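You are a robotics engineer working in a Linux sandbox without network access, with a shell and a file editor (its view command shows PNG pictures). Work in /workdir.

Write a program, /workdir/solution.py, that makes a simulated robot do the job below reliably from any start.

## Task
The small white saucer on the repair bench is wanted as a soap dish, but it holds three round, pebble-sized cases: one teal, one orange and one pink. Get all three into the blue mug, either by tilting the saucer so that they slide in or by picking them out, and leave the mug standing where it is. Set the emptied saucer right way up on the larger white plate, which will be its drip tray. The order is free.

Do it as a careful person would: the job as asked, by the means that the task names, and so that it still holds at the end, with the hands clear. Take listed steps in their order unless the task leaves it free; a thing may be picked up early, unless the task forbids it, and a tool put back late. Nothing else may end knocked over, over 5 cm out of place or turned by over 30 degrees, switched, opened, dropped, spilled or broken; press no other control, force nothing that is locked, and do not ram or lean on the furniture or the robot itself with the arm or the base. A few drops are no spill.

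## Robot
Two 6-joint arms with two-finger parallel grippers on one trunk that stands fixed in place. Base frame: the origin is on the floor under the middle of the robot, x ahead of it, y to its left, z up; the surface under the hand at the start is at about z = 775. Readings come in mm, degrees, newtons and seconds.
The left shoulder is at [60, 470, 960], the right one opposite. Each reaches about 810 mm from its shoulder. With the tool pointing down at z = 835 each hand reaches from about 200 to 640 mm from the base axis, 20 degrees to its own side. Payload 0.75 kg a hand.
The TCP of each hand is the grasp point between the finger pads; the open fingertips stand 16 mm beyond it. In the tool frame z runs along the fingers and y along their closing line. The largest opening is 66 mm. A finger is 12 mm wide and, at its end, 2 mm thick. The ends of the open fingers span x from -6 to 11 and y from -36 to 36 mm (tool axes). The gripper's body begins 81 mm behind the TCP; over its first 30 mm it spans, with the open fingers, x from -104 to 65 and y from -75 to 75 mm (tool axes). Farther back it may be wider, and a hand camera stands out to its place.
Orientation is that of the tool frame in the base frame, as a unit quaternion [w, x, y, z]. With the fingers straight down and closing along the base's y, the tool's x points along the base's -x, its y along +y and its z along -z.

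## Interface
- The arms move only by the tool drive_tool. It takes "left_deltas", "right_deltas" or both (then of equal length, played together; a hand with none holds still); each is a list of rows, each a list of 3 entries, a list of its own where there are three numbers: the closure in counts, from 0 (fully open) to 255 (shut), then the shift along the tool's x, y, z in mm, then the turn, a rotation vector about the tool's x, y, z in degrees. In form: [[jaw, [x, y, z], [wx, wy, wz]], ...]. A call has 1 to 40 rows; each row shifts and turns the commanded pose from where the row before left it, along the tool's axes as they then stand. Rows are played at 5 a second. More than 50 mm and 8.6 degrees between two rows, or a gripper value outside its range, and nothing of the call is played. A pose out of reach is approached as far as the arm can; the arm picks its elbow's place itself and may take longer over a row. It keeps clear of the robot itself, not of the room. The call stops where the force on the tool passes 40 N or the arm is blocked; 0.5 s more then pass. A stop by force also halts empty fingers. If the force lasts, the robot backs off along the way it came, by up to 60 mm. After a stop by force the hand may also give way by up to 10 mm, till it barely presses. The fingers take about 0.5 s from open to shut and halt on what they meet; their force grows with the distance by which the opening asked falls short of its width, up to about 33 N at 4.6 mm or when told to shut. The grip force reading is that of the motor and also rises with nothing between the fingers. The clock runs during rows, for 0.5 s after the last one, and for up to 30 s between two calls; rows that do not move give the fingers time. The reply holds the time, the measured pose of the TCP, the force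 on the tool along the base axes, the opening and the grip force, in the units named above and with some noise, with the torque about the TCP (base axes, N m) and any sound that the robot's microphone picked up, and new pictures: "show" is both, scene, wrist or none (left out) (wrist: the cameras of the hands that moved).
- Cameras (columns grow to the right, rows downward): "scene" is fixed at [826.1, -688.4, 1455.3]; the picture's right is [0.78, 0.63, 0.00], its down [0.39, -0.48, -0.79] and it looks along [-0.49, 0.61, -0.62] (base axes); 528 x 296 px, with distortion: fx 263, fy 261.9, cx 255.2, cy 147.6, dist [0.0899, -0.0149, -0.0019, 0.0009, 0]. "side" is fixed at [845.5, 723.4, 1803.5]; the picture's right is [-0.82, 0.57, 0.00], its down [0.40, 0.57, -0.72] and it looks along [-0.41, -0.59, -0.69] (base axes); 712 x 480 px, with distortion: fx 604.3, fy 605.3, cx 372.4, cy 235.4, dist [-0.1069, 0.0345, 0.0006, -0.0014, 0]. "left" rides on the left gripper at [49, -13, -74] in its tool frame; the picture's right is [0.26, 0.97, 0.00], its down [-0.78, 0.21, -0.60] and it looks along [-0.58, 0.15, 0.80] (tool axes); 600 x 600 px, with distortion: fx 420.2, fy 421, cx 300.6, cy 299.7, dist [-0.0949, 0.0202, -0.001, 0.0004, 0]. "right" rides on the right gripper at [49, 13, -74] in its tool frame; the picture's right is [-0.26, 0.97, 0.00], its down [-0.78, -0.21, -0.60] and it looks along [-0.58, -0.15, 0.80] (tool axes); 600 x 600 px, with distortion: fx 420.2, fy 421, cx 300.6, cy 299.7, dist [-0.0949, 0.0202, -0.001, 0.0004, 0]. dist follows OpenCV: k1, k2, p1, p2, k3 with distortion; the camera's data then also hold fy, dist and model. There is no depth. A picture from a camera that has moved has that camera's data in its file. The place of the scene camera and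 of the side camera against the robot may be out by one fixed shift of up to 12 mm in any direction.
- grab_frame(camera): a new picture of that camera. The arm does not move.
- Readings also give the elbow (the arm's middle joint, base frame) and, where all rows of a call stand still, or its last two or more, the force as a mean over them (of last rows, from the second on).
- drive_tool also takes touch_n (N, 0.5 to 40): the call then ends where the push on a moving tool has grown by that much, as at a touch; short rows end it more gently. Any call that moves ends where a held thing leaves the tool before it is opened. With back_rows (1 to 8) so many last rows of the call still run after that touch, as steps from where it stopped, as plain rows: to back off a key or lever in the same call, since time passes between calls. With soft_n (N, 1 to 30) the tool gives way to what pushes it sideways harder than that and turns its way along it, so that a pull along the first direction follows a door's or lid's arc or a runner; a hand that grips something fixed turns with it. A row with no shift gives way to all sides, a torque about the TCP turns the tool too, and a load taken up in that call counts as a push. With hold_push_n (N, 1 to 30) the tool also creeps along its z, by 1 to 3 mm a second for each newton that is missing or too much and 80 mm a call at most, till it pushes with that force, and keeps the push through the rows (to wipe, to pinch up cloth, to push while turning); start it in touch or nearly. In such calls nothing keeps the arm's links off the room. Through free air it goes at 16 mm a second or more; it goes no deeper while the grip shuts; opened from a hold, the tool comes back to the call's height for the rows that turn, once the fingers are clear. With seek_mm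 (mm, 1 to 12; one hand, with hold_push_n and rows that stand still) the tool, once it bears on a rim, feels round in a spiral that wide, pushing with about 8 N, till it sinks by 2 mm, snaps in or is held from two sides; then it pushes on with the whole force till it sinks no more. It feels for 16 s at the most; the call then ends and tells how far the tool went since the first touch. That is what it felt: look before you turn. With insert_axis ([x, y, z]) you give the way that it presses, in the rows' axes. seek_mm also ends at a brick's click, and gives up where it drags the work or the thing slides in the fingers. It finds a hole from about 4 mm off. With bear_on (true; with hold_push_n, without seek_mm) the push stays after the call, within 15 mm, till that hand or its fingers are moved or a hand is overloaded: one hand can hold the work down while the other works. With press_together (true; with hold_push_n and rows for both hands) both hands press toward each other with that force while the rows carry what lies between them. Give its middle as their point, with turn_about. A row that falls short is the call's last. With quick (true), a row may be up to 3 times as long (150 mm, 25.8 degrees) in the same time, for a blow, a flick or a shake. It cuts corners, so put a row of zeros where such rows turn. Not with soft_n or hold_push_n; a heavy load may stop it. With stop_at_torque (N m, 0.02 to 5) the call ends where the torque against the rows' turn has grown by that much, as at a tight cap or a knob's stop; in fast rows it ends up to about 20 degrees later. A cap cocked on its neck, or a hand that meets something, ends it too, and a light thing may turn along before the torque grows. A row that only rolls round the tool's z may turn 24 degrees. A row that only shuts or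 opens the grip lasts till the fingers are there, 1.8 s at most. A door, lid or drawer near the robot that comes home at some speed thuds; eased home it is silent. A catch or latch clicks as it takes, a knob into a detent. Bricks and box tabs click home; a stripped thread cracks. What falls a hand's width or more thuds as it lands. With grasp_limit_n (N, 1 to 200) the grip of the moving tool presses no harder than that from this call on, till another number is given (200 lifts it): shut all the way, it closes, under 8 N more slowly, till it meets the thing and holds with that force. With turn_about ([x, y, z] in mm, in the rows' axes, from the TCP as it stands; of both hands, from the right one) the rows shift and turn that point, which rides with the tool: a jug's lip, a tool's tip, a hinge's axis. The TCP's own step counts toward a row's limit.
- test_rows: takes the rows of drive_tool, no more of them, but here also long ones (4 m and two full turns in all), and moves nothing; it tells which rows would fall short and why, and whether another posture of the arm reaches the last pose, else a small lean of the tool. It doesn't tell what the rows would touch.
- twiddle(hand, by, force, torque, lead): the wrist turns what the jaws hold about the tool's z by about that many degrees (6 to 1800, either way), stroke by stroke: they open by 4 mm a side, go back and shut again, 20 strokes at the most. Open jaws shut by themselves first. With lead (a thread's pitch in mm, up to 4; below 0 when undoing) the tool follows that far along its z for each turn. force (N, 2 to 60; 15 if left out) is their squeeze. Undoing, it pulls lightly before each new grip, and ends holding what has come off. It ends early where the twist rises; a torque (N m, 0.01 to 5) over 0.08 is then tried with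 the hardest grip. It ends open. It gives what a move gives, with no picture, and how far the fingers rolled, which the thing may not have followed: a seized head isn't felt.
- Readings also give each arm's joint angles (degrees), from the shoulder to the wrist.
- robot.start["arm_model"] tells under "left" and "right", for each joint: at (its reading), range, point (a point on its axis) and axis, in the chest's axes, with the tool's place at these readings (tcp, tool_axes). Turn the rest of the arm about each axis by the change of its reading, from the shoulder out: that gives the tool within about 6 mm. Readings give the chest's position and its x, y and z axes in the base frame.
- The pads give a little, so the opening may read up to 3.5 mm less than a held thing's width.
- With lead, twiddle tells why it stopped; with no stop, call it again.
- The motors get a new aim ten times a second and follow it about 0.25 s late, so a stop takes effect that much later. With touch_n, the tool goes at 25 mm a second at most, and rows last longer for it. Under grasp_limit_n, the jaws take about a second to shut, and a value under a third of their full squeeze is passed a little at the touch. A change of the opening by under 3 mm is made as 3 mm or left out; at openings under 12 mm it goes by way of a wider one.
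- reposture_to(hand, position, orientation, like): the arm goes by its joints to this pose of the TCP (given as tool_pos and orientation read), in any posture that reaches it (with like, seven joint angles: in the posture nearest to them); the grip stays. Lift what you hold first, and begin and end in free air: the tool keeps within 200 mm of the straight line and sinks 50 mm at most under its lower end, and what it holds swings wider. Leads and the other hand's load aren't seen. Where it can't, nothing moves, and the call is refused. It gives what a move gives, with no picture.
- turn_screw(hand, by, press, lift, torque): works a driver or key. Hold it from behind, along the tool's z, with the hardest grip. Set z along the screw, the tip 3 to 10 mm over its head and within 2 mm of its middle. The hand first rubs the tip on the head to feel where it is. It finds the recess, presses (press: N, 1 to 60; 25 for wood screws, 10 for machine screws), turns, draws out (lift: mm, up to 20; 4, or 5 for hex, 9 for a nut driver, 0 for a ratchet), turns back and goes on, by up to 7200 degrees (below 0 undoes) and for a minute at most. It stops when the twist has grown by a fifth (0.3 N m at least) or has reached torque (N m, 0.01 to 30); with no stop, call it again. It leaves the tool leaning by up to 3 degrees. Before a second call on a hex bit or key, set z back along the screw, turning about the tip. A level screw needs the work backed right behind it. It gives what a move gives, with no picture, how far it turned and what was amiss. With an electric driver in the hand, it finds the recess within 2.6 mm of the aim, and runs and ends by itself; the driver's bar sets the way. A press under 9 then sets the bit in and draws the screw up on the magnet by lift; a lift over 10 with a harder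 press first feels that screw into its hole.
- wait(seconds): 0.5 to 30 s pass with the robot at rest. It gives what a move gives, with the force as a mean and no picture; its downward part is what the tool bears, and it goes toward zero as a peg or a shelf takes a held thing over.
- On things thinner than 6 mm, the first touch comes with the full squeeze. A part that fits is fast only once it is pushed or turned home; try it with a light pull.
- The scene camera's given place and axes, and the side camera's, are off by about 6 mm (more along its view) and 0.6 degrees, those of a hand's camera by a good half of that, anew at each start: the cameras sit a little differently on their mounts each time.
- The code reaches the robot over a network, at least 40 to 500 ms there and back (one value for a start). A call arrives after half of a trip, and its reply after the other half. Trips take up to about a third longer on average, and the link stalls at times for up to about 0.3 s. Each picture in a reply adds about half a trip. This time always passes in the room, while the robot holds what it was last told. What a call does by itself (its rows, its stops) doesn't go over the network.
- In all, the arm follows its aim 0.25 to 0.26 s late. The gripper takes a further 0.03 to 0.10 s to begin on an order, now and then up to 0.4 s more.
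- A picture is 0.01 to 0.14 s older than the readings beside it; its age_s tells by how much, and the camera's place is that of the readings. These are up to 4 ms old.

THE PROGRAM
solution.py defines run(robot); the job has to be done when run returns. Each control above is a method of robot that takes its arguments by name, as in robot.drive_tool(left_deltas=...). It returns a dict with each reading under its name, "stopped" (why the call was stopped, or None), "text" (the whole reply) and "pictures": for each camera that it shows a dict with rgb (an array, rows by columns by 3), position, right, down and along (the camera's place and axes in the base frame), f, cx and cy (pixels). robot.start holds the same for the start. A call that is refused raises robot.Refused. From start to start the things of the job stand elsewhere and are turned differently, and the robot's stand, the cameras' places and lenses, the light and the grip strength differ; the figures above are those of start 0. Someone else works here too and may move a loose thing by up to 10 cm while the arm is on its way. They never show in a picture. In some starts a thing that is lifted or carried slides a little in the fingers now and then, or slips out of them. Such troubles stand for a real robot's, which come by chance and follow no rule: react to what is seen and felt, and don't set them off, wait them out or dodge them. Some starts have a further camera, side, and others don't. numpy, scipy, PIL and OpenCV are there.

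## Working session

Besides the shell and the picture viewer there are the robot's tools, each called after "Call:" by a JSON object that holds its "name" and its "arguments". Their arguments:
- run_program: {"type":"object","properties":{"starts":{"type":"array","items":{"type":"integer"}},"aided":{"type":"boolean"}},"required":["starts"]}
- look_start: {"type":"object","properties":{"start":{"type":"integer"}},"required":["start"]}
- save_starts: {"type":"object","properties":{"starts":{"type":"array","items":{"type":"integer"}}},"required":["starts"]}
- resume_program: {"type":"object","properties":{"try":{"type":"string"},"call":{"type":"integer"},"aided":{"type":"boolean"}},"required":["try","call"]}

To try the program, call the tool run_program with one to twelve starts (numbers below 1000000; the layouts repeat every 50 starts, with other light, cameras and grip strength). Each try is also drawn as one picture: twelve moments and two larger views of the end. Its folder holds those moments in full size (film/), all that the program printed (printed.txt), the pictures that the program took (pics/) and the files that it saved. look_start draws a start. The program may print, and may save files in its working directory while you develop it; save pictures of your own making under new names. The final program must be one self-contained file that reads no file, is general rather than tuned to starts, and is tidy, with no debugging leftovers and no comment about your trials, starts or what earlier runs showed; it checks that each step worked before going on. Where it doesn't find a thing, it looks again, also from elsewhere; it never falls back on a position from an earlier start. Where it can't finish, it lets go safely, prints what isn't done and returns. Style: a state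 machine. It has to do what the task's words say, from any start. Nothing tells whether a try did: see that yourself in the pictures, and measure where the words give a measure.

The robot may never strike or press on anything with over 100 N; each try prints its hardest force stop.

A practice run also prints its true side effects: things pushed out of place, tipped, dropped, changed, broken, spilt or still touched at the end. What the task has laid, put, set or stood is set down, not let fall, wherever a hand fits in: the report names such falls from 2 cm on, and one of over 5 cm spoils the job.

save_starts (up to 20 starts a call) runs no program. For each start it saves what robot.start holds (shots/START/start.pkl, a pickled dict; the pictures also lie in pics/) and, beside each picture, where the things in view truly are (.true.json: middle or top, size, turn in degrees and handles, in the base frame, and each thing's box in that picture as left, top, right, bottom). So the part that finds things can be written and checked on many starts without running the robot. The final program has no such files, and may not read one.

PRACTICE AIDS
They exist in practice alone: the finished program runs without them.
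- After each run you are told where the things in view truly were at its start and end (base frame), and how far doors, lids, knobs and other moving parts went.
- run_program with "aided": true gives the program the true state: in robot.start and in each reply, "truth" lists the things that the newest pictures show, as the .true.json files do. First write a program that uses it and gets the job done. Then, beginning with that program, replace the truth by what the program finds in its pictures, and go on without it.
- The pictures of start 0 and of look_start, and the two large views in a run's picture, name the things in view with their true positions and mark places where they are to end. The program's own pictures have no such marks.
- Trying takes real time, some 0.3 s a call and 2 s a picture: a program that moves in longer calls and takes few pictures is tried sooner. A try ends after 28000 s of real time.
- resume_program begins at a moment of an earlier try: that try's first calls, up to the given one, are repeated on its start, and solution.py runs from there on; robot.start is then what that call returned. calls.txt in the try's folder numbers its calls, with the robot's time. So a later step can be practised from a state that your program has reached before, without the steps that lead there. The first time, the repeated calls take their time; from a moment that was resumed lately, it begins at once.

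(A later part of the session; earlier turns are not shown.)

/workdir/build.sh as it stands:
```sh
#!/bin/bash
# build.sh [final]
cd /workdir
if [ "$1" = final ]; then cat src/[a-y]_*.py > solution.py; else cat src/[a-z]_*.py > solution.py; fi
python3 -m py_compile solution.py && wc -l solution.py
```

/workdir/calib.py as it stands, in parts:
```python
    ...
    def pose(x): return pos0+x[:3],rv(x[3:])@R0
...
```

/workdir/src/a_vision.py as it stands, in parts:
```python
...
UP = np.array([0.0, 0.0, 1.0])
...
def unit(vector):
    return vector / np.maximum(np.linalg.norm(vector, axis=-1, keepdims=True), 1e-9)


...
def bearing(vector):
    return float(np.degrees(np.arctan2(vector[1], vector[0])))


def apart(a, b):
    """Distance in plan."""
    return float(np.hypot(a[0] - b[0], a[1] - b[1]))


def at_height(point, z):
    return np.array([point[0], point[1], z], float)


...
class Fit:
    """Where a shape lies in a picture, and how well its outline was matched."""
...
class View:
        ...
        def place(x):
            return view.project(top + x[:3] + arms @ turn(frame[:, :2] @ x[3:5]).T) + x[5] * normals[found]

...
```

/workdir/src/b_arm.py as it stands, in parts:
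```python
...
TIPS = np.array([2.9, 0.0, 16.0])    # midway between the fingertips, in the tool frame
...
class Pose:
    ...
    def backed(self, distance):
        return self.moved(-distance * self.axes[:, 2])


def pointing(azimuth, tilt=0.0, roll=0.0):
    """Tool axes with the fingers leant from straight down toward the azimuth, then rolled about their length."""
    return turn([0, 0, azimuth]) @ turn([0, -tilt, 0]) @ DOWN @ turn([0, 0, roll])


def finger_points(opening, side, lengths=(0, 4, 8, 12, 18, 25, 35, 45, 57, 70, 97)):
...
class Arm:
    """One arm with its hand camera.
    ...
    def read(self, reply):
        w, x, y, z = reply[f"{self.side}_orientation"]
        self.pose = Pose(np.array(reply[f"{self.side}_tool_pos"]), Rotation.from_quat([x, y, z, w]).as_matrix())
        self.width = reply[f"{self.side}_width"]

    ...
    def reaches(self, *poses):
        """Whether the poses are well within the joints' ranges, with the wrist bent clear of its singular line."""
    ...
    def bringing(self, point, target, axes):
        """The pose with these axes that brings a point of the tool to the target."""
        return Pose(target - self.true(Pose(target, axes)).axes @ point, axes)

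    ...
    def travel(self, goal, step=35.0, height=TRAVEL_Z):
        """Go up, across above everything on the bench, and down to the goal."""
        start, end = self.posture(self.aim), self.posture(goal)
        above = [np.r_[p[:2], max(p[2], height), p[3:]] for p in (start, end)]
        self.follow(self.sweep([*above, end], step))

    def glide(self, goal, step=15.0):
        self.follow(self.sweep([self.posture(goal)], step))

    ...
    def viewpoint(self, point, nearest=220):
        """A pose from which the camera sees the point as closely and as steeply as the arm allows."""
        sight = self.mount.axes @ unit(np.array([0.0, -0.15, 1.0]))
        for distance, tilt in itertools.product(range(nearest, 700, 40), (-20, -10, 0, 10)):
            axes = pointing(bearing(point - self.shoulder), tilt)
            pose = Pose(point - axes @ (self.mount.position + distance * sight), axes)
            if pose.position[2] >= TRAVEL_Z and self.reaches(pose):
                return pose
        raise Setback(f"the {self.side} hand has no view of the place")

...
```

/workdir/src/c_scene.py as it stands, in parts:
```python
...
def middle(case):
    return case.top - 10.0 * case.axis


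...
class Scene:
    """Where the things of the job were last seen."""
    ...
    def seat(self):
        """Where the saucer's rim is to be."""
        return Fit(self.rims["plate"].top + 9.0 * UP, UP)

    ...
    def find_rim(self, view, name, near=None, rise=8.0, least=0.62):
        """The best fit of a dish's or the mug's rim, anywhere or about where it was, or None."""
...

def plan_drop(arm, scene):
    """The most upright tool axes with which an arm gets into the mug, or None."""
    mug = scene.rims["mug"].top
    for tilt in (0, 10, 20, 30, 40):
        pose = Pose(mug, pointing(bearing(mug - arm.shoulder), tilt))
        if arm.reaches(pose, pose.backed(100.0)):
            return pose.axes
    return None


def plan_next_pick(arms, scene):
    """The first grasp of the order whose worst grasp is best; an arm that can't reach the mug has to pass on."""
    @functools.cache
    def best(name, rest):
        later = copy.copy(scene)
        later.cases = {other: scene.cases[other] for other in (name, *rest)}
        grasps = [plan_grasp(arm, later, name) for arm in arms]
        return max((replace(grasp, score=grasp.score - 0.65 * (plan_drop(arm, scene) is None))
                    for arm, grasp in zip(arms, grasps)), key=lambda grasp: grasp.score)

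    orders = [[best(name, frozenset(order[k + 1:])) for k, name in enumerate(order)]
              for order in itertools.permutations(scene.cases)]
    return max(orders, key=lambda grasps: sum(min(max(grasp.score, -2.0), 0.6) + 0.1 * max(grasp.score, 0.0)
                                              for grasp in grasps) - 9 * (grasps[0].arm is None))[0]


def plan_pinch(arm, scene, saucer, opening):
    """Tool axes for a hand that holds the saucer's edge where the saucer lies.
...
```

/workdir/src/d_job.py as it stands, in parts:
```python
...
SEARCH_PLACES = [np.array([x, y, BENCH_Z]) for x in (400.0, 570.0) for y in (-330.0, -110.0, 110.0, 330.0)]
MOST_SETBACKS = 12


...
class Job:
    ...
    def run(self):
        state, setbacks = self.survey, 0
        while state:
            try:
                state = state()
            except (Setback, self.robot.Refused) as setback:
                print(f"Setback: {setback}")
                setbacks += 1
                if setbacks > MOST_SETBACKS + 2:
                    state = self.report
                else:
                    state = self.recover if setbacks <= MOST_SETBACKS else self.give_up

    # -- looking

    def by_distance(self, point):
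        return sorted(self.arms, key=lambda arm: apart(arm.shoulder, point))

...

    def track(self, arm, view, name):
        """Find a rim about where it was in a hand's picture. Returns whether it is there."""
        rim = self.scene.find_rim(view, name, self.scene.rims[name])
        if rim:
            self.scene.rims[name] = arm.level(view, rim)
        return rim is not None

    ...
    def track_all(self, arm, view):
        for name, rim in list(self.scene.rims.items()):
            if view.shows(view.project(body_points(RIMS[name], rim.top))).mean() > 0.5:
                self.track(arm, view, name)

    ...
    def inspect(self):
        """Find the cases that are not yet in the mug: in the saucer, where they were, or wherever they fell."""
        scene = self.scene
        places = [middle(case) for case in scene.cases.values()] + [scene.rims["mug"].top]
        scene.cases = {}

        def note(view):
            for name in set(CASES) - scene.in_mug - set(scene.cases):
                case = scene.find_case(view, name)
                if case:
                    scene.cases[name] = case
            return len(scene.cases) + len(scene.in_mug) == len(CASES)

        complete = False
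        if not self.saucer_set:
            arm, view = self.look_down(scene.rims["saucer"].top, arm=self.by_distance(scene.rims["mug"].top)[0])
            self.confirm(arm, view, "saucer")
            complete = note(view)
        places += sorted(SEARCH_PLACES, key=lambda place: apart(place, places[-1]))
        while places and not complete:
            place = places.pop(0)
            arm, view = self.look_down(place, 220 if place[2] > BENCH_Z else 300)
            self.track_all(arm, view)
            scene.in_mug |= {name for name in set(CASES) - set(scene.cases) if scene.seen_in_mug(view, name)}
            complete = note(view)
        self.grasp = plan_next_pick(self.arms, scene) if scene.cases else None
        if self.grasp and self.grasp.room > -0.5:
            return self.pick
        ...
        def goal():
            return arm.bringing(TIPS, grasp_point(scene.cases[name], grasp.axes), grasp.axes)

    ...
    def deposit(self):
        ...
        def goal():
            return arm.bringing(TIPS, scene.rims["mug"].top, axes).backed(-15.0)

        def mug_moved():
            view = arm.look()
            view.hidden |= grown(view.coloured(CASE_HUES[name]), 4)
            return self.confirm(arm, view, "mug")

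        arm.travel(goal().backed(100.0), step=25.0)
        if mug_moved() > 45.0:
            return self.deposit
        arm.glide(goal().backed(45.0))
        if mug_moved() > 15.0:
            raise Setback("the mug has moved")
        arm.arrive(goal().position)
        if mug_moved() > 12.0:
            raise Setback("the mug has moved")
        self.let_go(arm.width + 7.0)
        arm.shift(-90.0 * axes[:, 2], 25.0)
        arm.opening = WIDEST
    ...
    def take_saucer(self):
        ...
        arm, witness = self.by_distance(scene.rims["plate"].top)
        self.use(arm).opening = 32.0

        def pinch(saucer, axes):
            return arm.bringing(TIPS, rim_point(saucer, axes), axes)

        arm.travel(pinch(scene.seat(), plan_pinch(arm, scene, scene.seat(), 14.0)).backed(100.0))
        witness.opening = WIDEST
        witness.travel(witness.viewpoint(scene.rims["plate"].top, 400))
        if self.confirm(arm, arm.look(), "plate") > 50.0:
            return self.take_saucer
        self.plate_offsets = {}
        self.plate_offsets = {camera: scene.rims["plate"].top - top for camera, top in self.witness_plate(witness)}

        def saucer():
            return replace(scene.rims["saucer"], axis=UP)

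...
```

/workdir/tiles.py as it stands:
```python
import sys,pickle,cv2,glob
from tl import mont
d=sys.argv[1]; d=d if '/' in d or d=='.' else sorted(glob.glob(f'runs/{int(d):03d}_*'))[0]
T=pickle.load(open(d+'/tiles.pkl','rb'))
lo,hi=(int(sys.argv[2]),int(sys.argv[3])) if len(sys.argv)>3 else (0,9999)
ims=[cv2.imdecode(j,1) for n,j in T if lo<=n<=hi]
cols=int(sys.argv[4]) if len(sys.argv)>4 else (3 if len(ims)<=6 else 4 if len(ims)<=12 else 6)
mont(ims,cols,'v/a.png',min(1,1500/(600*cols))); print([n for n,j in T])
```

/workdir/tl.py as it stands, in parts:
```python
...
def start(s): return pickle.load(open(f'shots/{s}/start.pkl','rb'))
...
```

```bash
cd /workdir && cat > off.py <<'E'
import sys,time
from tl import *
from t_coarse import tops
exec(''.join(open(f'src/{f}').read() for f in ('a_vision.py','b_arm.py','c_scene.py')))
np.set_printoptions(precision=1,suppress=True,linewidth=200)
class R: pass
def arms(s=0):
    r=R(); r.start=start(s); A=[]; A+=[Arm(r,k,A) for k in('left','right')]; return A
E
python3 - <<'E'
exec(open('/workdir/off.py').read())
L,Rr=arms()
for p in [(440,-169),(483,-170),(457,-307),(501,-330),(397,-199),(401,-301),(560,-400),(400,-420),(500,-100)]:
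    p=np.array([*p,795.])
    out=[]
    for slope in (35,40,45,50,55,60):
        for distance,tilt in itertools.product(range(400,800,40),range(-20,50,10)):
            row=np.tan(np.radians(tilt+37-slope))
            if not -0.2<row<0.35: continue
            sight=L.mount.axes@unit(np.array([0,row,1.]))
            axes=pointing(bearing(p-L.shoulder),tilt); pose=Pose(p-axes@(L.mount.position+distance*sight),axes)
            if pose.position[2]>=940 and L.reaches(pose): out.append((slope,distance,tilt,round(row,2),pose.position.round())); break
    print(p,*out,sep='\n    ')
# finger clearance in the mug
for tilt in (0,10,20,30,40):
  for depth in (6,9,12,15):
    best=[]
    for fwd in (-4,0,4,8):
        axes=pointing(0,tilt); pose=Pose(np.array([fwd,0,-depth])-axes@TIPS,axes)
        P=pose.place(np.vstack([finger_points(41,s,range(0,70,2)) for s in(-1,1)]))
        r=np.hypot(P[:,0],P[:,1]); beside=np.maximum(np.abs(r-37)-2,0); cl=np.hypot(beside,np.maximum(P[:,2],0)).min()
        best.append(round(cl,1))
    print(tilt,depth,best)
E
grep -n "STATE\|PLAN\|Setback\|NOT FOUND\|left over" runs/013_start{1,3,4}/printed.txt | awk -F: '{print}' | cut -c1-150 | awk '/take_saucer/{if(!(seen[substr($0,1,15)]++)) print; next} !seen[substr($0,1,15)]'
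```

```text
[ 440. -169.  795.]
    (35, 400, 10, np.float64(0.21), array([245.,  32., 944.]))
    (40, 400, 10, np.float64(0.12), array([260.,  20., 973.]))
    (45, 400, 10, np.float64(0.03), array([ 277.,    5., 1000.]))
    (50, 400, 10, np.float64(-0.05), array([ 295.,  -11., 1025.]))
    (55, 400, 20, np.float64(0.03), array([260.,  32., 956.]))
    (60, 400, 20, np.float64(-0.05), array([276.,  20., 985.]))
[ 483. -170.  795.]
    (35, 400, 10, np.float64(0.21), array([279.,  22., 944.]))
    (40, 400, 10, np.float64(0.12), array([294.,  10., 973.]))
    (45, 400, 10, np.float64(0.03), array([ 312.,   -4., 1000.]))
    (50, 440, 10, np.float64(-0.05), array([ 311.,   -0., 1054.]))
    (55, 400, 20, np.float64(0.03), array([294.,  23., 956.]))
    (60, 400, 20, np.float64(-0.05), array([310.,  11., 985.]))
[ 457. -307.  795.]
    (35, 440, 10, np.float64(0.21), array([254., -68., 965.]))
    (40, 520, 10, np.float64(0.12), array([ 228.,  -33., 1045.]))
    (45, 560, 20, np.float64(0.21), array([172.,  41., 954.]))
    (50, 440, 20, np.float64(0.12), array([255., -55., 944.]))
    (55, 400, 20, np.float64(0.03), array([291., -94., 956.]))
    (60, 440, 20, np.float64(-0.05), array([ 286.,  -82., 1009.]))
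[ 501. -330.  795.]
    (35, 520, 10, np.float64(0.21), array([ 245.,  -46., 1007.]))
    (40, 600, 10, np.float64(0.12), array([ 221.,  -16., 1093.]))
    (45, 560, 20, np.float64(0.21), array([205.,   9., 954.]))
    (50, 440, 20, np.float64(0.12), array([291., -85., 944.]))
    (55, 480, 20, np.float64(0.03), array([285., -71., 999.]))
    (60, 520, 20, np.float64(-0.05), array([ 283.,  -61., 1057.]))
[ 397. -199.  795.]
    (35, 400, 10, np.float64(0.21), array([217.,  15., 944.]))
    (40, 400, 10, np.float64(0.12), array([231.,   2., 973.]))
    (45, 400, 10, np.float64(0.03), array([ 246.,  -14., 1000.]))
    (50, 400, 10, np.float64(-0.05), array([ 263.,  -32., 1025.]))
    (55, 400, 20, np.float64(0.03), array([232.,  14., 956.]))
    (60, 400, 20, np.float64(-0.05), array([247.,   1., 985.]))
[ 401. -301.  795.]
    (35, 400, 10, np.float64(0.21), array([232., -78., 944.]))
    (40, 440, 10, np.float64(0.12), array([226., -67., 997.]))
    (45, 560, 10, np.float64(0.03), array([ 189.,  -13., 1106.]))
    (50, 440, 20, np.float64(0.12), array([214., -38., 944.]))
    (55, 400, 20, np.float64(0.03), array([247., -79., 956.]))
    (60, 400, 20, np.float64(-0.05), array([261., -94., 985.]))
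[ 560. -400.  795.]
    (35, 680, 10, np.float64(0.21), array([ 206.,  -22., 1091.]))
    (40, 680, 20, np.float64(0.31), array([167.,  27., 944.]))
    (45, 560, 20, np.float64(0.21), array([258., -66., 954.]))
    (50, 560, 20, np.float64(0.12), array([275., -78., 999.]))
    (55, 640, 20, np.float64(0.03), array([ 250.,  -42., 1083.]))
    (60, 640, 30, np.float64(0.12), array([211.,   5., 946.]))
[ 400. -420.  795.]
    (35, 600, 10, np.float64(0.21), array([ 147.,  -47., 1049.]))
    (40, 680, 20, np.float64(0.31), array([ 78.,  63., 944.]))
    (45, 560, 20, np.float64(0.21), array([154., -43., 954.]))
    (50, 480, 20, np.float64(0.12), array([ 207., -118.,  962.]))
    (55, 520, 20, np.float64(0.03), array([ 204., -104., 1020.]))
    (60, 640, 20, np.float64(-0.05), array([ 172.,  -41., 1129.]))
[ 500. -100.  795.]
    (35, 400, 10, np.float64(0.21), array([282.,  76., 944.]))
    (40, 400, 10, np.float64(0.12), array([299.,  65., 973.]))
    (45, 400, 10, np.float64(0.03), array([ 317.,   53., 1000.]))
    (50, 400, 10, np.float64(-0.05), array([ 337.,   39., 1025.]))
    (55, 400, 10, np.float64(-0.14), array([ 359.,   24., 1048.]))
    (60, 400, 20, np.float64(-0.05), array([315.,  68., 985.]))
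0 6 [np.float64(6.6), np.float64(7.3), np.float64(6.1), np.float64(4.3)]
0 9 [np.float64(5.1), np.float64(5.8), np.float64(4.5), np.float64(2.7)]
0 12 [np.float64(3.6), np.float64(4.3), np.float64(3.0), np.float64(1.3)]
0 15 [np.float64(2.2), np.float64(2.9), np.float64(1.4), np.float64(0.1)]
10 6 [np.float64(5.2), np.float64(6.5), np.float64(7.2), np.float64(5.7)]
10 9 [np.float64(3.5), np.float64(4.9), np.float64(5.9), np.float64(4.3)]
10 12 [np.float64(2.0), np.float64(3.2), np.float64(4.3), np.float64(3.0)]
10 15 [np.float64(0.7), np.float64(1.5), np.float64(2.8), np.float64(1.7)]
20 6 [np.float64(3.4), np.float64(4.9), np.float64(5.9), np.float64(6.7)]
20 9 [np.float64(1.4), np.float64(3.1), np.float64(4.1), np.float64(5.0)]
20 12 [np.float64(0.0), np.float64(1.3), np.float64(2.2), np.float64(3.3)]
20 15 [np.float64(0.0), np.float64(0.0), np.float64(0.4), np.float64(1.7)]
30 6 [np.float64(1.5), np.float64(2.7), np.float64(3.8), np.float64(4.8)]
30 9 [np.float64(0.0), np.float64(0.7), np.float64(1.7), np.float64(2.8)]
30 12 [np.float64(0.0), np.float64(0.0), np.float64(0.0), np.float64(1.1)]
30 15 [np.float64(0.0), np.float64(0.0), np.float64(0.0), np.float64(0.0)]
40 6 [np.float64(0.0), np.float64(0.1), np.float64(1.1), np.float64(2.2)]
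40 9 [np.float64(0.0), np.float64(0.0), np.float64(0.0), np.float64(0.3)]
40 12 [np.float64(0.0), np.float64(0.0), np.float64(0.0), np.float64(0.0)]
40 15 [np.float64(0.0), np.float64(0.0), np.float64(0.0), np.float64(0.0)]
runs/013_start1/printed.txt:1:STATE survey in mug []
runs/013_start1/printed.txt:5:STATE inspect in mug []
runs/013_start1/printed.txt:14:      PLAN pink left 0.87 room 1.0 posture [-49.3 576.3 847.6   9.7 -23.  -22.9] 1.7s
runs/013_start1/printed.txt:15:STATE pick in mug []
runs/013_start1/printed.txt:27:      left over [-0.   0.8 -0.5]
runs/013_start1/printed.txt:30:STATE deposit in mug []
runs/013_start1/printed.txt:40:      left over [-0.8  0.5 -0.6]
runs/013_start1/printed.txt:49:STATE inspect in mug ['pink']
runs/013_start1/printed.txt:56:      PLAN orange left 0.31 room 0.54 posture [-35.  580.3 848.5 -34.  -29.5  49. ] 0.3s
runs/013_start1/printed.txt:57:STATE pick in mug ['pink']
runs/013_start1/printed.txt:69:      left over [-1.9 -0.4  0.2]
runs/013_start1/printed.txt:72:STATE deposit in mug ['pink']
runs/013_start1/printed.txt:82:      left over [-0.   0.9 -0.1]
runs/013_start1/printed.txt:91:STATE inspect in mug ['orange', 'pink']
runs/013_start1/printed.txt:97:      PLAN teal left 0.82 room 1.0 posture [-45.2 578.9 848.8  -7.3 -34.2  12. ] 0.0s
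runs/013_start1/printed.txt:98:STATE pick in mug ['orange', 'pink']
runs/013_start1/printed.txt:108:      left over [-1.6  0.  -0.5]
runs/013_start1/printed.txt:111:STATE deposit in mug ['orange', 'pink']
runs/013_start1/printed.txt:121:      left over [-1.3  0.4  0.4]
runs/013_start1/printed.txt:130:STATE inspect in mug ['orange', 'pink', 'teal']
runs/013_start1/printed.txt:135:STATE take_saucer in mug ['orange', 'pink', 'teal']
runs/013_start3/printed.txt:1:STATE survey in mug []
runs/013_start3/printed.txt:5:STATE inspect in mug []
runs/013_start3/printed.txt:14:      PLAN pink left 0.85 room 1.0 posture [-48.6 523.3 843.9   7.7 -18.5 157.4] 2.2s
runs/013_start3/printed.txt:15:STATE pick in mug []
runs/013_start3/printed.txt:25:      left over [-0.7  0.3 -0.7]
runs/013_start3/printed.txt:28:STATE deposit in mug []
runs/013_start3/printed.txt:39:      left over [-1.3 -0.1 -0.3]
runs/013_start3/printed.txt:48:STATE inspect in mug ['pink']
runs/013_start3/printed.txt:55:      PLAN teal left 0.83 room 1.0 posture [-38.4 580.  844.9 -27.9 -11.   68.6] 0.6s
runs/013_start3/printed.txt:56:STATE pick in mug ['pink']
runs/013_start3/printed.txt:66:      plate NOT FOUND 0.4s
runs/013_start3/printed.txt:70:      left over [-0.4  1.2  3.3]
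runs/013_start3/printed.txt:73:STATE deposit in mug ['pink']
runs/013_start3/printed.txt:83:      left over [ 0.   0.2 -0.3]
runs/013_start3/printed.txt:92:STATE inspect in mug ['pink', 'teal']
runs/013_start3/printed.txt:98:      PLAN orange left 0.89 room 1.0 posture [-48.8 573.  844.7  16.4 -11.4 -55.2] 0.0s
runs/013_start3/printed.txt:99:STATE pick in mug ['pink', 'teal']
runs/013_start3/printed.txt:108:Setback: the orange case is not where it was
runs/013_start3/printed.txt:109:STATE recover in mug ['pink', 'teal']
runs/013_start3/printed.txt:112:STATE survey in mug ['pink', 'teal']
runs/013_start3/printed.txt:115:      mug NOT FOUND 0.3s
runs/013_start3/printed.txt:117:STATE inspect in mug ['pink', 'teal']
runs/013_start3/printed.txt:123:      PLAN orange left 0.9 room 1.0 posture [-46.3 545.3 844.    0.  -20.   -0. ] 0.0s
runs/013_start3/printed.txt:124:STATE pick in mug ['pink', 'teal']
runs/013_start3/printed.txt:134:      left over [-0.2  0.6  1. ]
runs/013_start3/printed.txt:137:STATE deposit in mug ['pink', 'teal']
runs/013_start3/printed.txt:147:      left over [-1.1  0.5 -0.6]
runs/013_start3/printed.txt:156:STATE inspect in mug ['orange', 'pink', 'teal']
runs/013_start3/printed.txt:161:STATE take_saucer in mug ['orange', 'pink', 'teal']
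runs/013_start4/printed.txt:1:STATE survey in mug []
runs/013_start4/printed.txt:5:STATE inspect in mug []
runs/013_start4/printed.txt:14:      PLAN pink left 0.93 room 0.99 posture [-48.  552.8 848.5   3.6  -9.3 -21.2] 2.4s
runs/013_start4/printed.txt:15:STATE pick in mug []
runs/013_start4/printed.txt:27:      left over [-0.9 -0.8 -0.1]
runs/013_start4/printed.txt:30:STATE deposit in mug []
runs/013_start4/printed.txt:40:      left over [-1.4  0.5 -0.4]
runs/013_start4/printed.txt:49:STATE inspect in mug ['pink']
runs/013_start4/printed.txt:56:      PLAN teal left 0.81 room 1.0 posture [-37.4 576.  852.6 -32.9 -12.   69.9] 0.6s
runs/013_start4/printed.txt:57:STATE pick in mug ['pink']
runs/013_start4/printed.txt:60:      plate NOT FOUND 0.5s
runs/013_start4/printed.txt:71:      left over [-1.4  1.7 -0.9]
runs/013_start4/printed.txt:74:STATE deposit in mug ['pink']
runs/013_start4/printed.txt:85:      left over [0.7 0.6 0.5]
runs/013_start4/printed.txt:94:STATE inspect in mug ['pink', 'teal']
runs/013_start4/printed.txt:100:      PLAN orange left 0.83 room 1.0 posture [-52.6 570.9 852.4  28.  -10.9 -68.7] 0.1s
runs/013_start4/printed.txt:101:STATE pick in mug ['pink', 'teal']
runs/013_start4/printed.txt:112:      left over [ 0.1 -1.5  1.6]
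runs/013_start4/printed.txt:115:STATE deposit in mug ['pink', 'teal']
runs/013_start4/printed.txt:125:      left over [-1.4 -0.1 -0.8]
runs/013_start4/printed.txt:134:STATE inspect in mug ['orange', 'pink', 'teal']
runs/013_start4/printed.txt:139:STATE take_saucer in mug ['orange', 'pink', 'teal']
```

```bash
cd /workdir && sed -n '56,72p;92,124p' runs/013_start3/printed.txt | cut -c1-170; echo; sed -n '49,134p' runs/013_start4/printed.txt | grep -v "^      ->" | cut -c1-150; python3 tiles.py runs/013_start3 38 52
```

```text
STATE pick in mug ['pink']
   [24] t=56.7 l n=12 p [498.6  63.1 938.3] q [ 34  48  43  29  81 -76] F [-24  16  -3] w 48.0 0.1  
   [25] t=57.6 l n=2 p [498.7  63.  938.4] q [ 34  48  43  29  81 -76] F [-23  15  -3] w 48.0 0.1  PIC
      plate [ 473.7 -165.   787.2] tilt [ 1.  -1.6] m 0.65 s 0.85 sd [0.4 1.9 1.5 0.4 0.3] 0.5s
      -> [ 469.3 -167.5  791.8] skew [-3.6 -2.2] mount [ 48.2  -9.1 -73.6]
      saucer [477.   33.6 836.5] tilt [1.9 0.6] m 0.83 s 0.53 sd [0.4 1.5 0.7 0.9 0.6] 0.8s
      -> [477.   32.8 836.7] skew [-3.9 -2.4] mount [ 48.2  -9.1 -73.6]
      teal [475.7  10.1 840.7] tilt [-1.4 -0.3] m 0.94 s 0.77 sd [0.4 1.2 1.2 2.3 1.5] 0.4s
   [26] t=61.3 l n=6 p [484.6  29.2 882.6] q [ 37  52  47  29  72 -77] F [ 5 -2  6] w 48.0 0.0  
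   [27] t=62.2 l n=2 p [484.5  29.4 881.4] q [ 37  52  47  29  72 -77] F [1 0 5] w 48.0 0.2  PIC
      plate NOT FOUND 0.4s
      teal [477.4  10.2 839.3] tilt [-1.5 -1.1] m 0.80 s 0.76 sd [0.3 0.8 0.8 1.3 1.1] 0.3s
   [28] t=65.2 l n=8 p [476.1  13.9 841.3] q [ 39  56  47  30  68 -77] F [-21  18   1] w 48.0 0.1  
   [29] t=66.1 l n=2 p [478.6  11.3 840.8] q [ 39  56  46  30  68 -77] F [-23  19   1] w 48.0 0.0  
      left over [-0.4  1.2  3.3]
   [30] t=67.9 l n=5 p [478.4  11.  840.9] q [ 39  56  46  30  68 -77] F [-13  10   3] w 33.6 29.8  
   [31] t=70.2 l n=9 p [476.8  20.1 914.8] q [ 38  53  37  28  81 -70] F [-4  2 -7] w 33.6 30.4  
STATE inspect in mug ['pink', 'teal']
   [41] t=88.7 l n=10 p [413.3  76.7 947.5] q [48 30 70  0 71  2] F [-12  15  -1] w 65.6 0.1  
   [42] t=89.6 l n=2 p [413.5  76.3 947.7] q [48 30 70  0 71  2] F [-12  14  -3] w 65.6 0.1  PIC
      saucer [488.1  38.6 840.8] tilt [ 2.  -1.8] m 0.89 s 0.90 sd [0.5 0.3 0.9 0.3 0.3] 0.0s
      -> [485.   35.1 840. ] skew [-3.  -4.3] mount [ 48.2  -9.1 -73.6]
      orange [505.7  46.8 844.7] tilt [-0.8 -2.1] m 1.00 s 1.00 sd [1.1 0.6 1.3 1.6 2.1] 0.0s
      PLAN orange left 0.89 room 1.0 posture [-48.8 573.  844.7  16.4 -11.4 -55.2] 0.0s
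STATE pick in mug ['pink', 'teal']
   [43] t=92.6 l n=10 p [471.7  45.8 945.2] q [ 51  44  46 -17  80  59] F [-16  21  -4] w 47.7 0.0  
   [44] t=93.5 l n=2 p [471.7  45.7 945.3] q [ 52  44  46 -17  80  59] F [-15  19  -3] w 47.7 0.1  PIC
      saucer [488.5  38.9 841.4] tilt [ 2.1 -0.8] m 1.00 s 0.58 sd [0.8 0.7 0.7 0.8 0.6] 0.0s
      -> [487.4  35.6 841.5] skew [-3.8 -4.2] mount [ 48.2  -9.1 -73.6]
      orange [508.3  48.4 845.6] tilt [ 0.6 -2.7] m 0.98 s 1.00 sd [1.  0.2 1.2 1.1 3. ] 0.1s
   [45] t=95.5 l n=6 p [495.1  45.2 889.5] q [ 50  50  46 -17  73  59] F [ 1 -1  6] w 47.7 0.0  
   [46] t=96.5 l n=2 p [495.1  45.4 889.1] q [ 50  50  46 -17  73  59] F [ 0 -1  6] w 47.7 0.0  PIC
      orange [486.7  27.6 844.3] tilt [ 0.5 -3.3] m 0.95 s 0.94 sd [0.6 0.2 0.8 0.8 1.6] 0.1s
Setback: the orange case is not where it was
STATE recover in mug ['pink', 'teal']
   [47] t=98.4 l n=6 p [485.1  50.1 894.2] q [ 50  49  47 -17  76  59] F [ 11 -11  -4] w 47.7 0.2  
   [48] t=100.0 l n=5 p [485.1  50.2 936.8] q [ 50  49  38 -17  84  57] F [ 0  1 -8] w 47.7 0.1  
STATE survey in mug ['pink', 'teal']
      plate [ 486.7 -174.9  795.2] tilt [0.1 0.2] m 1.00 s 1.00 sd [0.5 1.5 2.  0.7 0.7] 0.3s
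      saucer [483.7  24.6 840.1] tilt [ 0.3 -0.3] m 1.00 s 1.00 sd [0.5 2.  2.  0.9 0.8] 0.5s
      mug NOT FOUND 0.3s
      mug [471.  278.  870.4] tilt [-0.8 -0.2] m 1.00 s 1.00 sd [0.7 1.9 2.  1.4 1.3] 0.3s
STATE inspect in mug ['pink', 'teal']
   [51] t=104.4 l n=10 p [420.6  63.5 934. ] q [49 34 64  0 73  2] F [ 17 -20   2] w 65.6 0.0  
   [52] t=105.3 l n=2 p [420.6  63.7 934.1] q [49 34 64  0 73  2] F [ 16 -20   1] w 65.6 0.0  PIC
      saucer [484.3  37.3 838.5] tilt [1.3 0.6] m 0.90 s 0.88 sd [0.4 0.2 0.8 0.3 0.3] 0.0s
      -> [485.3  35.3 839.7] skew [-3.1 -4.3] mount [ 48.2  -9.1 -73.6]
      orange [483.9  26.1 844. ] tilt [-0.9 -2. ] m 1.00 s 1.00 sd [1.  0.7 1.3 1.7 2. ] 0.0s
      PLAN orange left 0.9 room 1.0 posture [-46.3 545.3 844.    0.  -20.   -0. ] 0.0s
STATE pick in mug ['pink', 'teal']

STATE inspect in mug ['pink']
   [21] t=45.4 l n=8 p [416.4  76.7 954.1] q [48 29 69  0 72  2] F [-12  15  -3] w 65.7 0.1  
   [22] t=46.4 l n=2 p [416.5  76.5 954.2] q [48 29 69  0 72  2] F [-12  14  -3] w 65.7 0.1  PIC
      saucer [478.8  37.5 844.2] tilt [3.  1.9] m 1.00 s 0.86 sd [0.5 0.3 0.9 0.3 0.3] 0.0s
      teal [483.3  10.7 852.6] tilt [-1.9 -1.7] m 0.90 s 1.00 sd [1.  0.9 1.3 2.2 2.2] 0.0s
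      orange [502.3  44.7 852.6] tilt [ 0.2 -1. ] m 1.00 s 1.00 sd [1.1 0.6 1.3 1.6 2.1] 0.1s
      PLAN teal left 0.81 room 1.0 posture [-37.4 576.  852.6 -32.9 -12.   69.9] 0.6s
STATE pick in mug ['pink']
   [23] t=50.5 l n=12 p [498.9  67.  942.8] q [ 32  46  48  34  78 -80] F [-22  14  -3] w 47.9 0.1  
   [24] t=51.5 l n=2 p [499.   67.  942.9] q [ 32  46  48  34  78 -80] F [-22  14  -4] w 47.9 0.1  PIC
      plate NOT FOUND 0.5s
      saucer [481.1  31.  848.5] tilt [1.8 0.9] m 0.87 s 0.57 sd [0.3 0.8 0.6 0.6 0.4] 0.5s
      teal [482.8   5.  853.8] tilt [-1.2 -0.5] m 0.95 s 0.76 sd [0.4 1.3 1.2 2.2 1.5] 0.3s
   [25] t=54.7 l n=6 p [488.6  28.8 891. ] q [ 36  52  46  34  73 -80] F [-17  14   1] w 47.9 0.0  
   [26] t=55.7 l n=2 p [488.7  28.6 891. ] q [ 36  52  46  34  73 -80] F [-16  12   2] w 47.9 0.2  PIC
      plate [ 447.2 -218.5  805.4] tilt [ 0.6 -2.1] m 0.67 s 0.74 sd [2.2 5.2 2.1 0.5 0.4] 0.5s
      teal [479.3   7.7 852. ] tilt [-2.9  0.3] m 0.72 s 0.75 sd [0.3 0.9 0.8 1.7 1.2] 0.3s
   [27] t=59.0 l n=8 p [481.4   9.7 858.8] q [ 38  55  46  35  69 -80] F [-4  5  5] w 47.9 0.1  
   [28] t=60.0 l n=2 p [481.    8.  857.9] q [ 38  55  46  35  68 -80] F [1 0 4] w 47.9 0.0  
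      left over [-1.4  1.7 -0.9]
   [29] t=61.8 l n=5 p [480.6   7.9 857.2] q [ 38  55  46  35  68 -80] F [-17  14   2] w 33.8 32.0  
   [30] t=64.0 l n=8 p [480.4  18.9 923.8] q [ 37  53  38  33  80 -73] F [10 -8 -6] w 33.8 31.5  
STATE deposit in mug ['pink']
   [31] t=67.2 l n=13 p [366.8 204.  972.4] q [41 11 92  0 77  0] F [ 14 -10  -2] w 33.8 32.0  
   [32] t=68.2 l n=2 p [366.6 204.1 972.4] q [41 11 92  0 77  0] F [ 14 -10  -1] w 33.8 31.7  PIC
      mug [360.2 199.5 879.1] tilt [-4.3  0.5] m 0.96 s 0.47 sd [0.2 0.2 1.3 1.7 2.6] 0.1s
   [33] t=70.0 l n=5 p [364.3 201.5 932. ] q [41 12 99  0 68  0] F [1 0 6] w 33.8 31.8  
   [34] t=71.0 l n=2 p [364.1 201.6 931.7] q [41 12 99  0 68  0] F [1 1 6] w 33.8 32.1  PIC
      mug [362.  205.9 871. ] tilt [-2.2 -3.2] m 0.81 s 0.49 sd [0.3 0.3 1.1 2.5 1.9] 0.3s
   [35] t=74.3 l n=11 p [361.6 203.2 872.9] q [ 42  17 105   0  58   0] F [ 1 -1  6] w 33.8 31.8  
   [36] t=75.5 l n=2 p [361.9 203.4 871.6] q [ 41  17 105   0  57   0] F [ 1 -1  6] w 33.8 32.5  
      left over [0.7 0.6 0.5]
   [37] t=76.5 l n=2 p [362.  203.8 871.4] q [ 41  17 105   0  57   0] F [-1  0  5] w 33.8 31.9  PIC
      mug [361.  205.8 875.1] tilt [-0.7  1.3] m 1.00 s 0.61 sd [0.1 0.1 0.4 0.4 0.5] 0.1s
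   [38] t=78.5 l n=5 p [362.6 204.9 870.6] q [ 41  17 105   0  57   0] F [ 1 -2  6] w 41.0 0.1  
   [39] t=80.1 l n=5 p [359.3 207.9 943. ] q [41 12 98  0 72  0] F [ 1 -1 -8] w 41.0 0.2  
   [40] t=81.3 l n=2 p [359.4 208.  944.6] q [41 12 97  0 72  0] F [ 0 -1 -8] w 66.1 0.0  PIC
      mug [360.  206.  878.7] tilt [-0.3  1.5] m 1.00 s 1.00 sd [0.2 0.2 0.9 0.7 0.7] 0.0s
STATE inspect in mug ['pink', 'teal']
   [41] t=83.6 l n=8 p [421.6  73.2 959.6] q [48 30 66  0 73  2] F [-14  15  -5] w 66.1 0.1  
   [42] t=84.6 l n=2 p [421.6  73.1 959.7] q [48 30 66  0 73  2] F [-12  14  -4] w 66.1 0.0  PIC
      saucer [477.9  36.5 844.2] tilt [2.8 2.3] m 1.00 s 0.93 sd [0.4 0.3 0.9 0.3 0.3] 0.0s
      orange [502.3  43.9 852.4] tilt [-0.2 -0.9] m 1.00 s 1.00 sd [1.1 0.6 1.4 1.6 2.1] 0.0s
      PLAN orange left 0.83 room 1.0 posture [-52.6 570.9 852.4  28.  -10.9 -68.7] 0.1s
STATE pick in mug ['pink', 'teal']
   [43] t=88.1 l n=12 p [451.6  31.5 946.5] q [ 58  44  48 -29  80  77] F [-12  23  -4] w 47.9 0.1  
   [44] t=89.1 l n=2 p [451.6  31.3 946.5] q [ 58  44  48 -29  80  77] F [-12  22  -3] w 47.9 0.1  PIC
      saucer [477.9  30.7 839.4] tilt [-0.1  0.7] m 1.00 s 0.50 sd [1.3 1.2 0.7 0.9 0.7] 0.0s
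      orange [500.4  44.2 843.5] tilt [ 0.8 -0.8] m 1.00 s 1.00 sd [1.  0.4 1.2 1.2 1.8] 0.0s
   [45] t=91.1 l n=6 p [481.3  37.2 886.1] q [ 55  49  50 -30  72  78] F [ 1 -3  5] w 47.9 0.2  
   [46] t=92.1 l n=2 p [481.4  37.5 885.4] q [ 55  50  50 -30  72  78] F [-1 -1  5] w 47.9 0.0  PIC
      orange [499.7  47.4 842.5] tilt [ 0.8 -1.1] m 0.99 s 1.00 sd [0.8 0.4 0.8 0.9 1.1] 0.1s
   [47] t=94.8 l n=9 p [496.   46.7 847.5] q [ 53  52  53 -31  66  79] F [ 1 -3  6] w 47.9 0.1  
   [48] t=95.8 l n=2 p [497.5  48.6 845.9] q [ 53  52  53 -31  66  79] F [-6  6  4] w 47.9 0.1  
      left over [ 0.1 -1.5  1.6]
   [49] t=97.6 l n=5 p [497.9  48.9 845.4] q [ 53  52  53 -31  66  79] F [-10  12   4] w 33.8 32.2  
   [50] t=99.8 l n=8 p [488.4  48.2 918.4] q [ 54  49  44 -29  79  73] F [ 20 -26   0] w 33.8 31.8  
STATE deposit in mug ['pink', 'teal']
   [51] t=102.8 l n=12 p [361.8 202.4 973.8] q [42 11 93  0 77  1] F [ 12 -11  -1] w 33.8 32.0  
   [52] t=103.9 l n=2 p [361.7 202.6 973.8] q [42 11 93  0 77  1] F [ 11 -12  -2] w 33.8 32.5  PIC
      mug [361.1 201.9 880.6] tilt [-2.2  2.2] m 0.94 s 0.64 sd [0.3 0.2 1.2 1.5 1.8] 0.1s
   [53] t=105.7 l n=5 p [364.1 201.  933.4] q [42 12 98  0 68  0] F [-1  0  7] w 33.8 31.8  
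   [54] t=106.7 l n=2 p [364.1 201.1 933.1] q [42 12 98  0 68  0] F [ 1 -1  7] w 33.8 32.2  PIC
      mug [362.6 205.1 878.5] tilt [-2.6 -0.7] m 0.94 s 0.64 sd [0.2 0.2 0.8 1.4 1.1] 0.0s
   [55] t=109.5 l n=10 p [365.  203.6 880.4] q [ 41  17 104   0  59   0] F [ 1 -2  7] w 33.8 32.5  
      left over [-1.4 -0.1 -0.8]
   [56] t=110.5 l n=2 p [364.9 203.8 880.1] q [ 41  17 104   0  59   0] F [ 0 -2  6] w 33.8 31.2  PIC
      mug [361.1 205.8 875.5] tilt [-0.  -1.9] m 0.95 s 0.69 sd [0.2 0.1 0.4 0.4 0.5] 0.0s
   [57] t=112.5 l n=5 p [364.7 203.9 878.3] q [ 41  17 104   0  59   0] F [-5  4  1] w 40.7 0.1  
   [58] t=114.1 l n=5 p [362.1 207.  952.3] q [41 12 95  0 75  0] F [ 1 -2 -9] w 40.7 0.1  
   [59] t=115.3 l n=2 p [362.1 206.9 954.7] q [41 12 95  0 75  0] F [ 8 -7 -3] w 65.7 0.0  PIC
      mug [361.  206.5 878.8] tilt [0.1 0.8] m 1.00 s 1.00 sd [0.2 0.2 1.  0.8 0.8] 0.0s
STATE inspect in mug ['orange', 'pink', 'teal']
[1, 4, 6, 8, 13, 15, 18, 21, 23, 25, 27, 33, 35, 37, 40, 42, 44, 46, 49, 50, 52, 54, 56, 61, 63, 65, 68, 70, 75, 78, 83, 86, 91, 94, 99, 102, 107, 110, 115, 118, 123, 126, 131, 134, 139, 142, 147, 150, 155, 158]
```

View /workdir/v/a.png

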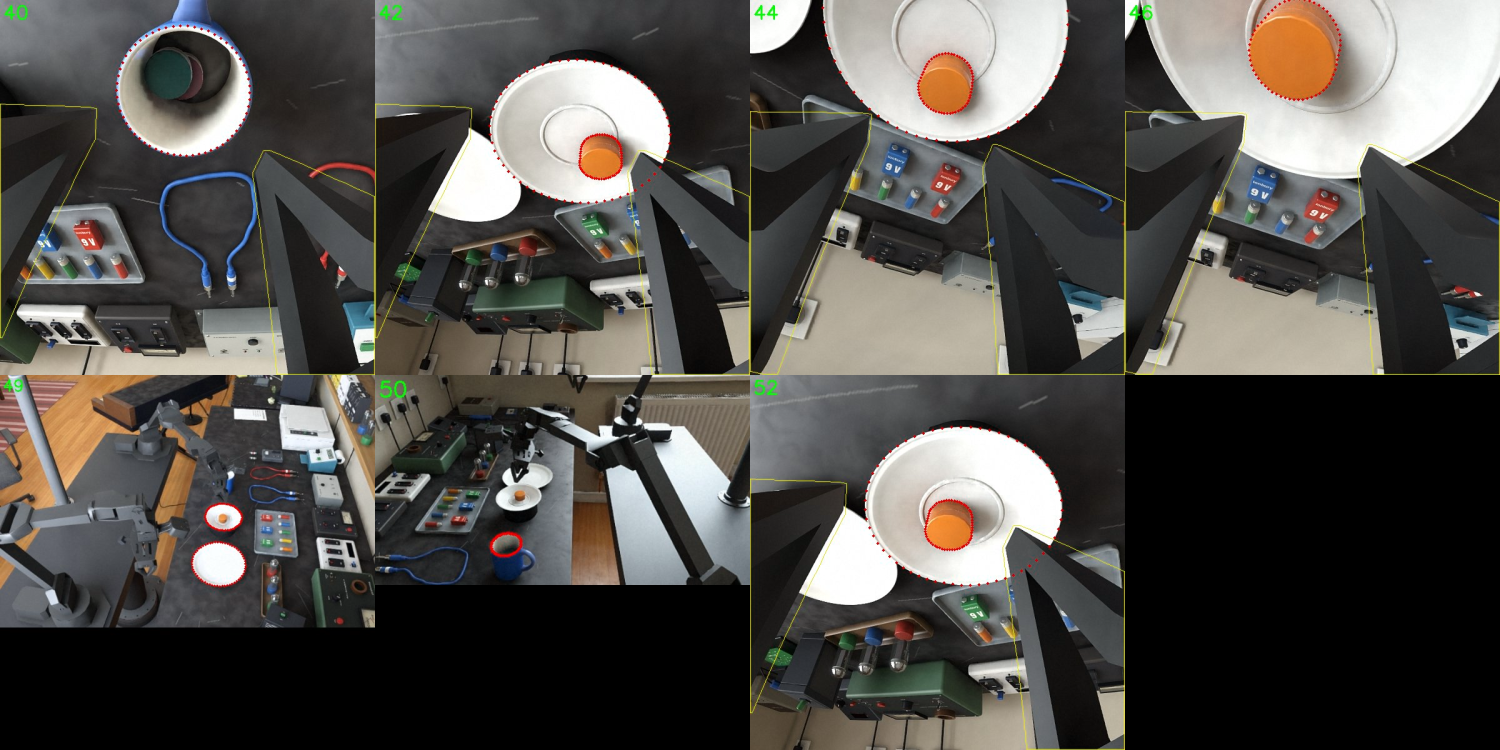

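```bash
cd /workdir && python3 - <<'E'
p='src/b_arm.py'; s=open(p).read()
s=s.replace('''        sight = self.mount.axes @ unit(np.array([0.0, -0.15, 1.0]))
        for distance, tilt in itertools.product(range(nearest, 700, 40), (-20, -10, 0, 10)):
''','''        for distance, tilt in itertools.product(range(nearest, 760, 40), (-20, -10, 0, 10, 20)):
            sight = self.mount.axes @ unit(np.array([0.0, max(-0.15, np.tan(np.radians(tilt - 5.0))), 1.0]))
''')
open(p,'w').write(s)

p='src/c_scene.py'; s=open(p).read()
a=s.index('def plan_drop'); b=s.index('def plan_next_pick')
s=s[:a]+'''def drop_point(mug, axes):
    """Where the fingertips go: just inside the mug's mouth, and past its middle the more the fingers lean."""
    return mug.top + 15.0 * at_height(axes[:, 2], 0.0) + 8.0 * axes[2, 2] * UP


def plan_drop(arm, scene):
    """The most upright tool axes with which an arm gets into the mug, or None."""
    mug = scene.rims["mug"]
    for tilt in (0, 10, 20, 30):
        axes = pointing(bearing(mug.top - arm.shoulder), tilt)
        pose = Pose(drop_point(mug, axes) - axes @ TIPS, axes)
        if arm.reaches(pose, pose.backed(90.0)):
            return axes
    return None


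'''+s[b:]
s=s.replace('''    @functools.cache
    def best(name, rest):''','''    drops = [plan_drop(arm, scene) for arm in arms]
    costs = [0.65 if axes is None else 0.7 * np.hypot(*axes[:2, 2]) for axes in drops]

    @functools.cache
    def best(name, rest):''')
s=s.replace('''        return max((replace(grasp, score=grasp.score - 0.65 * (plan_drop(arm, scene) is None))
                    for arm, grasp in zip(arms, grasps)), key=lambda grasp: grasp.score)
''','''        return max((replace(grasp, score=grasp.score - cost) for grasp, cost in zip(grasps, costs)),
                   key=lambda grasp: grasp.score)
''')
open(p,'w').write(s)

p='src/d_job.py'; s=open(p).read()
s=s.replace('''        state, setbacks = self.survey, 0
        while state:
            try:
                state = state()
            except (Setback, self.robot.Refused) as setback:
                print(f"Setback: {setback}")
                setbacks += 1
                if setbacks > MOST_SETBACKS + 2:
                    state = self.report
                else:
                    state = self.recover if setbacks <= MOST_SETBACKS else self.give_up
''','''        state, setbacks = self.survey, 0
        for step in itertools.count():
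            if step == MOST_STEPS:
                state, setbacks = self.give_up, max(setbacks, MOST_SETBACKS)
            try:
                state = state()
            except (Setback, self.robot.Refused) as setback:
                print(f"Setback: {setback}")
                setbacks += 1
                if setbacks > MOST_SETBACKS + 2:
                    state = self.report
                else:
                    state = self.recover if setbacks <= MOST_SETBACKS else self.give_up
            if state is None:
                return
''')
s=s.replace("MOST_SETBACKS = 12\n","MOST_STEPS, MOST_SETBACKS = 100, 10\n")
s=s.replace('''    def track(self, arm, view, name):
        """Find a rim about where it was in a hand's picture. Returns whether it is there."""
        rim = self.scene.find_rim(view, name, self.scene.rims[name])
''','''    def track(self, arm, view, name, least=0.62):
        """Find a rim about where it was in a hand's picture. Returns whether it is there."""
        rim = self.scene.find_rim(view, name, self.scene.rims[name], least=least)
''')
s=s.replace('''.mean() > 0.5:
                self.track(arm, view, name)''','''.mean() > 0.3:
                self.track(arm, view, name, least=0.8)''')
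s=s.replace('''        places = [middle(case) for case in scene.cases.values()] + [scene.rims["mug"].top]
        scene.cases = {}
''','''        last_seen, scene.cases = scene.cases, {}
''')
s=s.replace('''        places += sorted(SEARCH_PLACES, key=lambda place: apart(place, places[-1]))
''','''        places = [middle(case) for name, case in last_seen.items() if name not in scene.cases] + [scene.rims["mug"].top]
        places += sorted(SEARCH_PLACES, key=lambda place: apart(place, places[-1]))
''')
s=s.replace('''arm.bringing(TIPS, scene.rims["mug"].top, axes).backed(-15.0)''','''arm.bringing(TIPS, drop_point(scene.rims["mug"], axes), axes)''')
s=s.replace('''        arm.travel(goal().backed(100.0), step=25.0)
        if mug_moved() > 45.0:
            return self.deposit
        arm.glide(goal().backed(45.0))''','''        arm.travel(goal().backed(90.0), step=25.0)
        if mug_moved() > 45.0:
            return self.deposit
        arm.glide(goal().backed(40.0))''')
s=s.replace('''witness.viewpoint(scene.rims["plate"].top, 400)''','''witness.viewpoint(scene.rims["plate"].top, 480)''')
open(p,'w').write(s)
E
./build.sh; python3 - <<'E'
exec(open('/workdir/off.py').read())
L,Rr=arms()
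for x in range(340,620,60):
  for y in range(-440,-60,60):
    p=np.array([x,y,795.])
    try: v=L.viewpoint(p,480).position
    except Setback: v=None
    sc=Scene(); sc.rims={'plate':Fit(p,UP),'mug':Fit(np.array([450,250,870.]),UP)}
    try: a=plan_pinch(Rr,sc,sc.seat(),14.); q=(bearing(a[:,2])-bearing(p-Rr.shoulder),np.degrees(np.arcsin(-a[2,2])))
    except Setback: q=None
    print(p,v,q and np.round(q))
E
```

```text
1319 solution.py
[ 340. -440.  795.] [ 93.7  -7.4 940.2] [45. 36.]
[ 340. -380.  795.] [ 85.2  47.6 940.2] [35. 36.]
[ 340. -320.  795.] [ 172.4  -54.  1034.1] [35. 36.]
[ 340. -260.  795.] [ 165.6    1.6 1034.1] [35. 36.]
[ 340. -200.  795.] [ 157.9   56.3 1034.1] [25. 36.]
[ 340. -140.  795.] [ 149.2  109.9 1034.1] [25. 36.]
[340. -80. 795.] [ 205.1   70.8 1133.6] [25. 36.]
[ 400. -440.  795.] [128.6 -22.7 940.2] [35. 36.]
[ 400. -380.  795.] [119.1  30.9 940.2] [35. 36.]
[ 400. -320.  795.] [ 196.9  -40.4 1059.1] [35. 36.]
[ 400. -260.  795.] [ 207.8  -11.2 1034.1] [25. 36.]
[ 400. -200.  795.] [ 199.6   42.2 1034.1] [25. 36.]
[ 400. -140.  795.] [ 190.3   94.2 1034.1] [25. 36.]
[400. -80. 795.] [ 179.9  144.5 1034.1] [25. 36.]
[ 460. -440.  795.] [165.5 -38.7 940.2] [25. 36.]
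[ 460. -380.  795.] [155.3  13.6 940.2] [25. 36.]
[ 460. -320.  795.] [ 200.2   -5.4 1109.2] [25. 36.]
[ 460. -260.  795.] [ 252.   -24.3 1034.1] [25. 36.]
[ 460. -200.  795.] [ 243.4   27.9 1034.1] [25. 36.]
[ 460. -140.  795.] [ 234.    78.5 1034.1] [25. 36.]
[460. -80. 795.] [ 223.7  127.4 1034.1] [25. 36.]
[ 520. -440.  795.] [204.3 -55.2 940.2] [25. 36.]
[ 520. -380.  795.] [193.6  -4.2 940.2] [25. 36.]
[ 520. -320.  795.] [182.1  45.4 940.2] [25. 36.]
[ 520. -260.  795.] [ 276.   -15.3 1059.1] [25. 36.]
[ 520. -200.  795.] [ 289.4   13.7 1034.1] [25. 36.]
[ 520. -140.  795.] [ 280.2   63.2 1034.1] [25. 36.]
[520. -80. 795.] [ 270.2  110.9 1034.1] [25. 36.]
[ 580. -440.  795.] [245.  -71.8 940.2] [25. 36.]
[ 580. -380.  795.] [234.2 -22.  940.2] [25. 36.]
[ 580. -320.  795.] [222.5  26.4 940.2] [25. 36.]
[ 580. -260.  795.] [210.   73.  940.2] [25. 36.]
[ 580. -200.  795.] [ 337.4   -0.1 1034.1] [25. 36.]
[ 580. -140.  795.] [ 328.4   48.5 1034.1] [25. 36.]
[580. -80. 795.] [ 319.1   95.4 1034.1] [25. 36.]
```

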